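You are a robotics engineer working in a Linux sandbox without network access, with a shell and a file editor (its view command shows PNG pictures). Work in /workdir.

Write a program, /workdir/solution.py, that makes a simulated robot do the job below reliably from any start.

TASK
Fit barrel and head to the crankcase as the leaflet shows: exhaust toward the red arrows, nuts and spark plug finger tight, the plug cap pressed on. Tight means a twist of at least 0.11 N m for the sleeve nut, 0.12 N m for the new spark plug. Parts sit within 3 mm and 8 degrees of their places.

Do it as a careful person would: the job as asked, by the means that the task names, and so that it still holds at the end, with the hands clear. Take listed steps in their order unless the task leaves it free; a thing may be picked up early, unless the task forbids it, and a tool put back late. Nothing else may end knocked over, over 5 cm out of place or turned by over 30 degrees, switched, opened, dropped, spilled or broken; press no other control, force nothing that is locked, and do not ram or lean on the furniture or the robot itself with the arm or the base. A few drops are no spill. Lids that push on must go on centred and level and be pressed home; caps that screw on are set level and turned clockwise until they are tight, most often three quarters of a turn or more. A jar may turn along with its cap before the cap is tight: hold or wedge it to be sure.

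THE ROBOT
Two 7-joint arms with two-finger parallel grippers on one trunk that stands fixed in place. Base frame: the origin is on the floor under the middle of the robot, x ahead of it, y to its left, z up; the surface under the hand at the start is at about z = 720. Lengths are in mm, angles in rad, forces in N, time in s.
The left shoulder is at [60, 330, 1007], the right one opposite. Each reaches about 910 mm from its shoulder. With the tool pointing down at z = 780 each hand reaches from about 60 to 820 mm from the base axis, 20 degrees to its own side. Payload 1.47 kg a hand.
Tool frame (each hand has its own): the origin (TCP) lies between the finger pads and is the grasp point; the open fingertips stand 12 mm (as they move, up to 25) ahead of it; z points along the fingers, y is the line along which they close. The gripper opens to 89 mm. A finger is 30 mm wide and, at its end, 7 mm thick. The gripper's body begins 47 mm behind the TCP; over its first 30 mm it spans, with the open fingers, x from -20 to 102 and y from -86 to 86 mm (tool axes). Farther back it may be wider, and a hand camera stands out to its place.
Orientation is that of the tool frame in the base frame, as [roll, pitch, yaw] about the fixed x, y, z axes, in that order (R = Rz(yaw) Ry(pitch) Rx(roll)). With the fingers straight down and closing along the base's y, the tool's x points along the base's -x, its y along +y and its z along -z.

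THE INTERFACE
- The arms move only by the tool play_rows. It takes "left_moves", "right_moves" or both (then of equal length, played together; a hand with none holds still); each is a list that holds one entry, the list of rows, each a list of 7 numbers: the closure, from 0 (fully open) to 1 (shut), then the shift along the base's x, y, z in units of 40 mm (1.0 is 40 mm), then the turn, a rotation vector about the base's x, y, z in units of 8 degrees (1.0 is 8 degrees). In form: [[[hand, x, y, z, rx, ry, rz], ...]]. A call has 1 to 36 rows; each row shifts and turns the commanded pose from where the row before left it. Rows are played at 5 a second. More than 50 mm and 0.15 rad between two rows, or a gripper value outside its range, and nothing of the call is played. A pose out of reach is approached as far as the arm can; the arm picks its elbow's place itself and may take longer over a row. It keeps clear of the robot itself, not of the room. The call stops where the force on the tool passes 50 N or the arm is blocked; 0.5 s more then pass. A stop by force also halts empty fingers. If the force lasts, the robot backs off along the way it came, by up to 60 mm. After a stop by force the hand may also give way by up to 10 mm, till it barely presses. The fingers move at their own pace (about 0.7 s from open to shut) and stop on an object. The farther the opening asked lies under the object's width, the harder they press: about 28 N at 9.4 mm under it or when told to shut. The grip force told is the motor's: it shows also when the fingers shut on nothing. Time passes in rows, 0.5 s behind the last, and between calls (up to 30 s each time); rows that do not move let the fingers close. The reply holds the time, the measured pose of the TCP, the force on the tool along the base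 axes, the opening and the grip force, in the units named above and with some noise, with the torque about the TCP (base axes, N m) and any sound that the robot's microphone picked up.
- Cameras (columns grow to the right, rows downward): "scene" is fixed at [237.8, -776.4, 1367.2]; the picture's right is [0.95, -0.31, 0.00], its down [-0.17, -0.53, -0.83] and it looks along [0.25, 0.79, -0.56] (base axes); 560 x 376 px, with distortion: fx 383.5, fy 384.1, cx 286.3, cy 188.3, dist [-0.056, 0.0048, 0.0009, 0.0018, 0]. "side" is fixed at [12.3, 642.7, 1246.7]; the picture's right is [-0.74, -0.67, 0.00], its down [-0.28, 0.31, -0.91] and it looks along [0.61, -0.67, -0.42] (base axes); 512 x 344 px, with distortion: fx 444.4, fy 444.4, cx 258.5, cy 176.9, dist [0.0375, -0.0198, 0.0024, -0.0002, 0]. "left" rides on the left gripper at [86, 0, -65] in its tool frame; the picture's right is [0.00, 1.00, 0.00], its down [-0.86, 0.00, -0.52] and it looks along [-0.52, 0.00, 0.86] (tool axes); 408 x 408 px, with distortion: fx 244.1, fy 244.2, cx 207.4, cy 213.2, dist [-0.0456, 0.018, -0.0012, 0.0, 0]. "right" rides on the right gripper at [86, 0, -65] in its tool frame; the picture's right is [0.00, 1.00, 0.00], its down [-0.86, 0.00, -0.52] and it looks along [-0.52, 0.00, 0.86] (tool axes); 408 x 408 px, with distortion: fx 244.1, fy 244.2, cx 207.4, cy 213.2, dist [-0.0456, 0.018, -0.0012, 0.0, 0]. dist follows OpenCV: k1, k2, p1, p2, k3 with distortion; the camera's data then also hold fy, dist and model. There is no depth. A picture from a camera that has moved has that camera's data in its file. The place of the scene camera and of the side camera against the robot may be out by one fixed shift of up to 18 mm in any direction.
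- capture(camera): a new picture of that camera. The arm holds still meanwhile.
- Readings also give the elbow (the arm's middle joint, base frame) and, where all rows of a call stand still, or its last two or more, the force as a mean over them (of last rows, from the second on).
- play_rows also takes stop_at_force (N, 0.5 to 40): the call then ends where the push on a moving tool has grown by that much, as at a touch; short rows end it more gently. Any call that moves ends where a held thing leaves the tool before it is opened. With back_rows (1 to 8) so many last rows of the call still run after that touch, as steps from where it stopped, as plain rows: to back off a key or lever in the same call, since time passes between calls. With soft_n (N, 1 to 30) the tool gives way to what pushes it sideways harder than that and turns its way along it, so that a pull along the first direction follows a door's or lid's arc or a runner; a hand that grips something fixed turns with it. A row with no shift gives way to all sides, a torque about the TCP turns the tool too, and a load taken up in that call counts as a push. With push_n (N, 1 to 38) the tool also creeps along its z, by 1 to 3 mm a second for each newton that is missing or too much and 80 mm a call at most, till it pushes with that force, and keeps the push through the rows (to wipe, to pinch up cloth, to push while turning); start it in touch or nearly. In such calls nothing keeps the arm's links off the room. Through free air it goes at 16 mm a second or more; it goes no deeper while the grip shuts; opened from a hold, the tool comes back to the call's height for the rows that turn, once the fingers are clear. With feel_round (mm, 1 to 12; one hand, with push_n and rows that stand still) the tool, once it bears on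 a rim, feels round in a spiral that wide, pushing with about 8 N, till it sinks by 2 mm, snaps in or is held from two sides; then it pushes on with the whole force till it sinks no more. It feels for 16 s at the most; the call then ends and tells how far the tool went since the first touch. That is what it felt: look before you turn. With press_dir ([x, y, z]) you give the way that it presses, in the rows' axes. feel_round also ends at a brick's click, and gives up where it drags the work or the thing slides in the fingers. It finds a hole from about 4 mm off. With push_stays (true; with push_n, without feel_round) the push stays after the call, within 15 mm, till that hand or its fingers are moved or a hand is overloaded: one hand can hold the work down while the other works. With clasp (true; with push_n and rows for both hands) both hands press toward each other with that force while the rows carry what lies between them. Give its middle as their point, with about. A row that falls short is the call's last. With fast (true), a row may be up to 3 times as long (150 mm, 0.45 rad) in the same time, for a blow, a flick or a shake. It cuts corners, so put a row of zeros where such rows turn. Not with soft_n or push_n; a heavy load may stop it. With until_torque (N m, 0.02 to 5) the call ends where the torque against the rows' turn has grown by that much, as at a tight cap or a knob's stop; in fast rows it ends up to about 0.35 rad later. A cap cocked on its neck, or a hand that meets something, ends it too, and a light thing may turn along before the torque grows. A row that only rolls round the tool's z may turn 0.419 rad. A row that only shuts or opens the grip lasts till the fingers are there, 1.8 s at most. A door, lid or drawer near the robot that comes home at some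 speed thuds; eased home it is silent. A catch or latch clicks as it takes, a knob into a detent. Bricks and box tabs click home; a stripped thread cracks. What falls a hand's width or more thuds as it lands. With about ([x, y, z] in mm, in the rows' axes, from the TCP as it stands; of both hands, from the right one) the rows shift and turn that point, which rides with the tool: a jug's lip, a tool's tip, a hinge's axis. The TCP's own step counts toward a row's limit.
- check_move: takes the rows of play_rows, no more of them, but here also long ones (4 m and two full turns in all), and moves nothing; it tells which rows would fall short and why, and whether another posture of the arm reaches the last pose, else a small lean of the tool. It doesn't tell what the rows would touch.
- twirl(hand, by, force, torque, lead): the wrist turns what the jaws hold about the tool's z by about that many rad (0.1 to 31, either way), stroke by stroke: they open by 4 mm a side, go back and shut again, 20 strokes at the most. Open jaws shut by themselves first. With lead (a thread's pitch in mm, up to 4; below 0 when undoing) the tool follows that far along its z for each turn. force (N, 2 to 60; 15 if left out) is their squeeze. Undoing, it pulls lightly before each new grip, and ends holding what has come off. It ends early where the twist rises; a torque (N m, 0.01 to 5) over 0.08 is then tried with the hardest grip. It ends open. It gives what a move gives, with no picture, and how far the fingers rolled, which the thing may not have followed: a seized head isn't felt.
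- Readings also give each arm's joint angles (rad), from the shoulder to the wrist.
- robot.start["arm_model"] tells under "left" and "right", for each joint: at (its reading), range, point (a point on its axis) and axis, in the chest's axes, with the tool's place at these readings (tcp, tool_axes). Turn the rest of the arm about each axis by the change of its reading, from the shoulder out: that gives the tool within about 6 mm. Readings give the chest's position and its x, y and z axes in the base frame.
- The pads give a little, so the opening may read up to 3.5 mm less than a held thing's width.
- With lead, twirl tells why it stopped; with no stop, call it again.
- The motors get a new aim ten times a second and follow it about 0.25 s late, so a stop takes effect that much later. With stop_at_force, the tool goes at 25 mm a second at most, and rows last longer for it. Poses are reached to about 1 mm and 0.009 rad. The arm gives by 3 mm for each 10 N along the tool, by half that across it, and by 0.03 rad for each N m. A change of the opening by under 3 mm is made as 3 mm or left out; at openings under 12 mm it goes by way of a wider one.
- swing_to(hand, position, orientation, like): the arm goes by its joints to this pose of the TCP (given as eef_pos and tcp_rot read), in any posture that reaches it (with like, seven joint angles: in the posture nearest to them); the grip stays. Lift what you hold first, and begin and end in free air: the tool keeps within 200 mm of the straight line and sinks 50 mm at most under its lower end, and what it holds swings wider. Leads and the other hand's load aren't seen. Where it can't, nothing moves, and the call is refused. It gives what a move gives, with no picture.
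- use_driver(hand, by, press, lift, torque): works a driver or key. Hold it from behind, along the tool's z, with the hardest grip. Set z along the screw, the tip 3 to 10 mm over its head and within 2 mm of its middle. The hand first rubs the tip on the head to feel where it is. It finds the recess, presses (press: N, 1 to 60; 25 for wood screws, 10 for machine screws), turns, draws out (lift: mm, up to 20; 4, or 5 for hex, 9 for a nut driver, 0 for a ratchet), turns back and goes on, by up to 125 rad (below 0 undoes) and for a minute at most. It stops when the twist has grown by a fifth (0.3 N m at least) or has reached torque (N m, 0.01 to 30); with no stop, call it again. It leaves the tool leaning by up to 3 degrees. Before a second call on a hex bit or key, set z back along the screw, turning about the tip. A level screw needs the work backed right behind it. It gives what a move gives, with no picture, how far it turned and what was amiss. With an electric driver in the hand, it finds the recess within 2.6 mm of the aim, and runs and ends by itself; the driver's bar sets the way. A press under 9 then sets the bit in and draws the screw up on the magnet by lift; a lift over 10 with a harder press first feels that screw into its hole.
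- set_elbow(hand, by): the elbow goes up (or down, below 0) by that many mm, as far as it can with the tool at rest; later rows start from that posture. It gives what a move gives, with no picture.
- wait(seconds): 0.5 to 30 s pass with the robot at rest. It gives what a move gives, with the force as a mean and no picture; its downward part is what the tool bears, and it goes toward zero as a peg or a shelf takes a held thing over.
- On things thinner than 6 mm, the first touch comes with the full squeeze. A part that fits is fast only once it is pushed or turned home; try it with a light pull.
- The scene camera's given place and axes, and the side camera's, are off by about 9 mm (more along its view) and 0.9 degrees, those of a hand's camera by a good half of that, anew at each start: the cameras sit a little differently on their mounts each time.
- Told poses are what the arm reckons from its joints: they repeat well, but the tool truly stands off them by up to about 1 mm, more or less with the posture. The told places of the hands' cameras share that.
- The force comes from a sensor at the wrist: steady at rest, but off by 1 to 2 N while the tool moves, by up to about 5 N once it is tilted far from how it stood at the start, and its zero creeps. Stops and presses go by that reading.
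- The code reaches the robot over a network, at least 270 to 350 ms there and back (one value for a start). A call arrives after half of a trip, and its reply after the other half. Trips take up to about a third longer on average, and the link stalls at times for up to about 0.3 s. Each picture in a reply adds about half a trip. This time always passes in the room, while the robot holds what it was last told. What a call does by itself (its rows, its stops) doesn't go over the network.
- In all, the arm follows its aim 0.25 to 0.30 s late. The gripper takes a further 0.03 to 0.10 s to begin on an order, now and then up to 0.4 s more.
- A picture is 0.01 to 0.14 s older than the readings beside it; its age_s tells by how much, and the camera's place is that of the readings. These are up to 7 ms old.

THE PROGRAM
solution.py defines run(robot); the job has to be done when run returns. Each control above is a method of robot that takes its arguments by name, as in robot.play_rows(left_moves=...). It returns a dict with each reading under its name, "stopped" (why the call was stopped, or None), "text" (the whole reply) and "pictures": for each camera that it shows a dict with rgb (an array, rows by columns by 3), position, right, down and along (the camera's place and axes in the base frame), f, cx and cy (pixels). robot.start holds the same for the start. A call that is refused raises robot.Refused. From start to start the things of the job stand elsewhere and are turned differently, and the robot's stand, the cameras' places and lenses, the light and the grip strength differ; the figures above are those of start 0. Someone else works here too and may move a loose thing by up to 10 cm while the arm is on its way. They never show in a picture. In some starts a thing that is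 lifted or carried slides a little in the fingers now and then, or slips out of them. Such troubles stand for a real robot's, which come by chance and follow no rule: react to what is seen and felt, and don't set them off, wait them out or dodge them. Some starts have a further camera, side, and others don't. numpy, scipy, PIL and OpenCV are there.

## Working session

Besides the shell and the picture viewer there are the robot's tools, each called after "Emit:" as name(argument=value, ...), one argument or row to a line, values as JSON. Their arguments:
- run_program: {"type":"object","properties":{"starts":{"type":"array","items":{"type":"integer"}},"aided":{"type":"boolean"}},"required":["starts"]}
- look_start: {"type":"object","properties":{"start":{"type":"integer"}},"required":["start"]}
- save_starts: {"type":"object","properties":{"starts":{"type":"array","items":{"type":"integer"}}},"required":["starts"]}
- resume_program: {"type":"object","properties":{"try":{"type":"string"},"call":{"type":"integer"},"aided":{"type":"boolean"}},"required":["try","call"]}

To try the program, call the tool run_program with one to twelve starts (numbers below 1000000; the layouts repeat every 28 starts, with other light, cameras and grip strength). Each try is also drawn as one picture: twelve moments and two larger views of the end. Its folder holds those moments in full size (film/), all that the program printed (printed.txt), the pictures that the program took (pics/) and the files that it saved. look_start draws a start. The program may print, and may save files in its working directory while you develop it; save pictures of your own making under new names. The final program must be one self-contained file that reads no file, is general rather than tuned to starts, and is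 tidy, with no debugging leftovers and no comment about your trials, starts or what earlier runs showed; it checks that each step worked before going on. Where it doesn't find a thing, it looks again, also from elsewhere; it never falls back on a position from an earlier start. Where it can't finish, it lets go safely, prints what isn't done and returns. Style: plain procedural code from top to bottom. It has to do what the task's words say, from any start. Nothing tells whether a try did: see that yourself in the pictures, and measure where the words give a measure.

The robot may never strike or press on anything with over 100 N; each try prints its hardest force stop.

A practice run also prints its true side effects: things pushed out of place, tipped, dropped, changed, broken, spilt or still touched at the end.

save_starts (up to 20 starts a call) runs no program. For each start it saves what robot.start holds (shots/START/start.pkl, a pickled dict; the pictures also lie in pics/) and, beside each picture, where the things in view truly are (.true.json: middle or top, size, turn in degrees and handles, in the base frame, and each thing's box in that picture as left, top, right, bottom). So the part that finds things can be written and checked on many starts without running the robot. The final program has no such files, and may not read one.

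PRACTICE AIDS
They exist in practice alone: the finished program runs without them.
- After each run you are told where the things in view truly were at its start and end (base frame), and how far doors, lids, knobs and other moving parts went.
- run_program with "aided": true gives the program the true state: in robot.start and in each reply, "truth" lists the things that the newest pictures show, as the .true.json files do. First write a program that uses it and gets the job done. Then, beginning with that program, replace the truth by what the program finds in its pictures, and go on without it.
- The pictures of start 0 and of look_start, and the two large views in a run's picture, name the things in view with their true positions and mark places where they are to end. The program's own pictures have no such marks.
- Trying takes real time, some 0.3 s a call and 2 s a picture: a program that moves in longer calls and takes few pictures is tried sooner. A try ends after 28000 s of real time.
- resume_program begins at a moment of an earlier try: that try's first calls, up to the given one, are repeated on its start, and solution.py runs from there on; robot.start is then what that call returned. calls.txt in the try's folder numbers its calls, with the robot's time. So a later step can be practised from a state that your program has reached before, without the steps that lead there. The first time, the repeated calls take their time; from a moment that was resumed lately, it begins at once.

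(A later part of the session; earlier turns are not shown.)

```bash
cd /workdir/runs; for r in 008 009 011; do echo "#### $r"; sed -n '/^def run/,$p' ${r}_start0/solution.py | grep -v 'pickle\|^ *#' | cut -c1-200 | head -34; done
```

```text
#### 008
def run(robot):
    init(robot)
    off=np.load('/workdir/dev/off0_left.npy')
    h='left'
    move('right',[400,-250,1050],tool(270,0))
    R=tool(60,80); move('right',[420,-250,1000],tool(0,30)); move('right',look_pose([543,-25,920],230,R),R); say('right')
    move(h,[500,250,1000],tool(270,0))
    R=tool(0,15)
    G=np.array([613.0,161.1,744.5]); C=np.array([543,-23.7,0])
    gp=np.array([0,0,tip(80)-6])
    move(h,G-R@gp+[0,0,100],R)
    fine(h,G-R@gp+[0,0,20],R)
    fine(h,G-R@gp,R)
    p,Rm=pose(h); inh=Rm.T@(G-p)
    grip(h,74);say(h,'grip')
    shift(h,[0,0,20],step=10);say(h,'lift');snap(h,'g_hold');truth('base')
    move(h,G-R@gp+[0,0,220],R)
    fine(h,C+[0,0,943]-R@inh,R,pt=inh);say(h,'hover')
    snap(h,'g_hover');snap('right','g_hover_r');truth('base','crank')
    shift(h,[0,0,-15],step=1,stop_at_force=3);say(h,'in');extra()
    snap(h,'g_in');snap('right','g_in_r')
    if not S['r']['stopped']:
        shift(h,[0,0,-50],step=3,stop_at_force=4);say(h,'down');extra()
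    snap(h,'g_down');snap('right','g_down_r');truth('base','crank')
    grip(h,88.8,4);say(h,'open');extra()
    snap(h,'g_open');snap('right','g_open_r');truth('base','crank')
    shift(h,[0,0,100],step=15);say(h)
    B=np.array([415.2,160.3,815])
    R=tool(24,10)
    move(h,look_pose(B,160,R)+[0,0,100],R)
    move(h,look_pose(B,160,R),R)
    x,m,f=fit([snap(h,'b_look')],BARREL,[*B,0,0,np.radians(24)],off,dof=(0,1,2,5));print(x,m,f)
    Rb=Rot.from_rotvec(x[3:]).as_matrix();R=Rb@tool(0,10)
    W=x[:3]+Rb@[0,30.5,0]
#### 009
def run(robot):
    init(robot)
    off=np.load('/workdir/dev/off0_left.npy')
    h='left'
    move(h,[450,250,1000],tool(270,0))
    x=np.array([415.2,160.3,815,0,0,np.radians(24)])
    k=0
    for az,tilt,D in [(90,0,28),(90,0,36),(90,10,14),(90,18,14),(90,18,22),(90,28,12),(90,28,20),(90,40,12),(45,0,28),(45,15,18),(45,15,26)]:
        k+=1
        R=tool(np.degrees(x[5]),10)
        move(h,look_pose(x[:3],160,R),R,w=50)
        x,m,f=fit([snap(h,'look%d'%k)],BARREL,x,off,dof=(0,1,2,5),spans=(16,12,8,5,3,2))
        Rb=Rot.from_rotvec(x[3:]).as_matrix();Rg=Rb@rot('z',az-90);R=Rg@tool(0,tilt)
        t=np.radians(tilt)
        Dl=D+15*np.sin(t); lo=-15*np.cos(t)-Dl*np.tan(t); hi=min(15*np.cos(t),D/np.tan(t+1e-6))
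        a=(hi-lo)/2; din=np.sqrt(23.4**2-a*a); dout=45 if az==90 else 57
        T=x[:3]+Rg@[-(lo+hi)/2,(din+dout)/2,-D]
        p=T-R@[0,0,tip(dout-din)]
        z=R[:,2]
        move(h,p+[0,0,45],R,w=dout-din+14)
        move(h,p,R,step=5,stop_at_force=5)
        if S['r']['stopped']: say(h,'blocked'); shift(h,[0,0,60]); continue
        grip(h,0,4)
        y,m,f=fit([snap(h,'grip%d'%k)],BARREL,x,off,spans=(12,8,5,3,2))
        ang=lambda y:np.degrees((Rot.from_matrix(Rg.T)*Rot.from_rotvec(y[3:])*Rot.from_matrix(Rb.T@Rg)).as_rotvec()).round(1)
        print('==',az,tilt,D,'w',S['r']['left_gripper_width'],round(dout-din,1),'gripped',ang(y),round(f,2))
        shift(h,[0,0,24],step=3,hold=3)
        y=x.copy();y[2]+=21
        y,m,f=fit([snap(h,'lift%d'%k)],BARREL,y,off,spans=(20,14,10,8,5,3,2));print('   lifted',ang(y),(y[:3]-x[:3]).round(1),round(f,2),S['r']['left_gripper_width'])
        shift(h,[0,0,60],step=30);shift(h,[0,0,-60],step=30);robot.wait(seconds=8)
        y,m,f=fit([snap(h,'lift%db'%k)],BARREL,y,off,spans=(10,8,5,3,2));print('   later ',ang(y),(y[:3]-x[:3]).round(1),round(f,2))
        pm,Rm=pose(h);Ry=Rot.from_rotvec(y[3:]).as_matrix();inh=Rm.T@(y[:3]-pm);Rn=Rb@Ry.T@Rm
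        if f<0.3: Rn=R
        move(h,x[:3]+[0,0,10]-Rn@inh,Rn,step=5,ang=0.05)
#### 011
def run(robot):
    init(robot)
    off=np.load('/workdir/dev/off0_left.npy')
    h='left'
    shift(h,[0,0,-12],step=1,stop_at_force=10);say(h,'seat');extra()
    truth('barrel','base','crank')
    x,m,f=fit([snap(h,'b_seat')],BARREL,[543,-23.7,900,0,0,0],off);print(x[:3],np.degrees(x[3:]),m,f)
    grip(h,40,3);say(h,'open');extra();shift(h,[0,0,70],step=10);say(h)
    truth('barrel','base','crank')
    R=tool(0,15)
    move(h,look_pose([543,-23.7,900],170,R),R,w=88.8)
    x,m,f=fit([snap(h,'b_done')],BARREL,[543,-23.7,900,0,0,0],off);print(x[:3],np.degrees(x[3:]),m,f)
    snap('right','b_done_r')
    G=np.array([613.0,276.1,744.5]); C=np.array([543,-23.7,0])
    gp=np.array([0,0,tip(76)-6])
    move(h,G-R@gp+[0,0,250],R)
    move(h,G-R@gp+[0,0,100],R)
    HG=np.vstack([rsquare(38,38,11),circle(23.8,n=40,out=-1),holes(4.3)])
    snap(h,'hg_look')
    fine(h,G-R@gp+[0,0,20],R,tol=.5)
    fine(h,G-R@gp,R,tol=.5)
    p,Rm=pose(h); inh=Rm.T@(G-p)
    grip(h,70);say(h,'grip')
    shift(h,[0,0,20],step=10);say(h,'lift');snap(h,'g_hold');truth('head gasket')
    move(h,G-R@gp+[0,0,220],R)
    fine(h,C+[0,0,943]-R@inh,R,pt=inh,tol=.5);say(h,'hover')
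    snap(h,'g_hover');truth('head gasket')
    shift(h,[0,0,-45],step=2,stop_at_force=3);say(h,'in');extra()
    snap(h,'g_in');snap('right','g_in_r');truth('head gasket')
    grip(h,88.8,4);say(h,'open');extra()
    shift(h,[0,0,100],step=15);say(h);truth('head gasket')
    snap(h,'g_done')
    H=np.array([492.9,291.1,732.])
    R=tool(0,0)
```

```bash
cd /workdir/runs; sed -n '/^def run/,$p' 009_start0/solution.py | grep -v 'pickle\|^ *#' | cut -c1-200 | sed -n '35,60p'; grep -v '^left_\|^right_\|^chest' 009_start0/printed.txt | cut -c1-150 | head -48; grep '^in\|^down' 008_start0/printed.txt 011_start0/printed.txt | cut -c1-150 | head -5;  sed -n '/^def run/,$p' 011_start0/solution.py | cut -c1-200 | sed -n '35,62p'
```

```text
        shift(h,[0,0,-16],step=1.5,stop_at_force=5)
        grip(h,dout-din+12,3);shift(h,[0,0,50],step=15)
== 90 0 28 w 26.4 27.0 gripped [ 0.1  0.  -0.4] 0.58
   lifted [ 0.2  0.  -0.4] [ 0.1  0.7 23.3] 0.57 26.4
   later  [ 0.1  0.1 -0.4] [-0.2  1.2 24.1] 0.57
== 90 0 36 w 26.4 27.0 gripped [-0.1  0.3  0.3] 0.51
   lifted [-0.2  0.2  0.4] [ 0.6  0.1 25. ] 0.52 26.4
   later  [-0.1  0.2  0.4] [ 0.2  0.2 24.4] 0.54
== 90 10 14 w 26.9 28.1 gripped [ 0.1 -0.2  0.1] 0.73
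   lifted [ 0.  -0.1  0. ] [ 0.   0.1 24.4] 0.72 26.9
   later  [ 0.1 -0.1  0.1] [-0.5  0.3 24.7] 0.71
== 90 18 14 w 27.5 29.2 gripped [-0.  -0.   0.3] 0.76
   lifted [ 0.4 -0.2  0.3] [ 0.3 -0.9 24.3] 0.77 27.5
   later  [ 0.2 -0.6  0.3] [ 0.1 -0.6 24.5] 0.77
== 90 18 22 w 29.1 30.8 gripped [-0.1 -0.4 -0.4] 0.68
   lifted [  2.3 -15.    1.4] [-0.3 -3.  18.1] 0.61 27.2
   later  [  2.3 -15.1   1.4] [ 0.1 -2.6 18.3] 0.64
== 90 28 12 w 28.8 30.4 gripped [-0.1  0.1  0.3] 0.73
   lifted [ 1.4 -4.2  0.7] [ 1.  -1.1 22.4] 0.74 27.5
   later  [ 1.4 -4.2  0.7] [ 1.1 -0.6 22. ] 0.77
== 90 28 20 w 32.3 33.6 gripped [-0.2  0.1  0.3] 0.7
   lifted [-3.9 -0.2  2.9] [ 0.3 -3.4 21.4] 0.26 27.5
   later  [-5.1  0.2  3.2] [ 0.4 -4.2 20.1] 0.26
blocked 231.0 [399.4, 179.8, 840.8] F [-1.3, 0.3, 1.4] T [-0.03, -0.14, -0.05] w 47.2 0.0 stopped in row 3 (left hand): the force on the tool changed 
blocked 237.9 [430.0, 195.7, 837.8] F [-2.5, 0.6, 4.3] T [-0.05, 0.09, -0.03] w 49.6 0.2 stopped in row 1 (left hand): the force on the tool changed b
blocked 247.0 [426.1, 189.0, 811.3] F [-1.4, 0.6, 5.5] T [0.05, -0.02, -0.04] w 54.7 3.9 stopped in row 4 (left hand): the force on the tool changed b
blocked 255.5 [421.2, 187.9, 757.3] F [-0.1, 0.2, 0.5] T [0.01, -0.02, 0.0] w 56.8 0.1 stopped in row 8 (left hand): the force on the tool changed by 
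008_start0/printed.txt:in 61.6 [540.7, -24.4, 936.0] F [-0.2, 0.0, 0.0] T [0.0, -0.02, 0.0] w 80.0 16.2  {}
008_start0/printed.txt:down 66.5 [540.7, -23.9, 897.6] F [-0.5, 0.4, 0.2] T [0.0, -0.02, 0.0] w 80.0 16.1 stopped in row 15 (left hand): the force on 
008_start0/printed.txt:in bore 81.1 [402.2, 186.6, 814.9] F [0.2, 0.1, 0.0] T [-0.02, 0.03, 0.0] w 48.8 0.1  {}
008_start0/printed.txt:down 99.3 [544.4, 8.2, 1017.8] F [-0.1, 0.0, -6.3] T [0.23, -0.02, 0.0] w 27.5 28.0  {}
008_start0/printed.txt:down 101.2 [545.1, 8.7, 1007.4] F [0.3, 0.0, -6.6] T [0.23, 0.04, -0.01] w 27.5 27.2  {}
    move(h,H+[0,0,280],R)
    move(h,look_pose(H+[0,0,27],160,R),R);snap(h,'h_look')
    gp=np.array([0,0,tip(83)])
    T=H+[0,0,6]
    fine(h,T-R@gp+[0,0,40],R,tol=.5)
    move(h,T-R@gp,R,step=4,stop_at_force=5);say(h,'down')
    grip(h,70,4);say(h,'grip');p,Rm=pose(h); inh=Rm.T@(H-p);snap(h,'h_grip')
    shift(h,[0,0,30],step=6,hold=3);say(h,'lift');snap(h,'h_lift');truth('finned')
    shift(h,[0,0,220],step=25)
    fine(h,C+[0,0,943]-R@inh,R,pt=inh,tol=.5);say(h,'hover');truth('finned')
    snap(h,'h_hover');snap('right','h_hover_r')
    shift(h,[0,0,-48],step=1.5,stop_at_force=8);say(h,'in');extra();truth('finned')
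    snap(h,'h_in');snap('right','h_in_r')
    grip(h,88.8,4);say(h,'open');extra()
    shift(h,[0,0,100],step=15);say(h);truth('finned','gasket','barrel','crank')
    snap(h,'h_done');snap('right','h_done_r')
```

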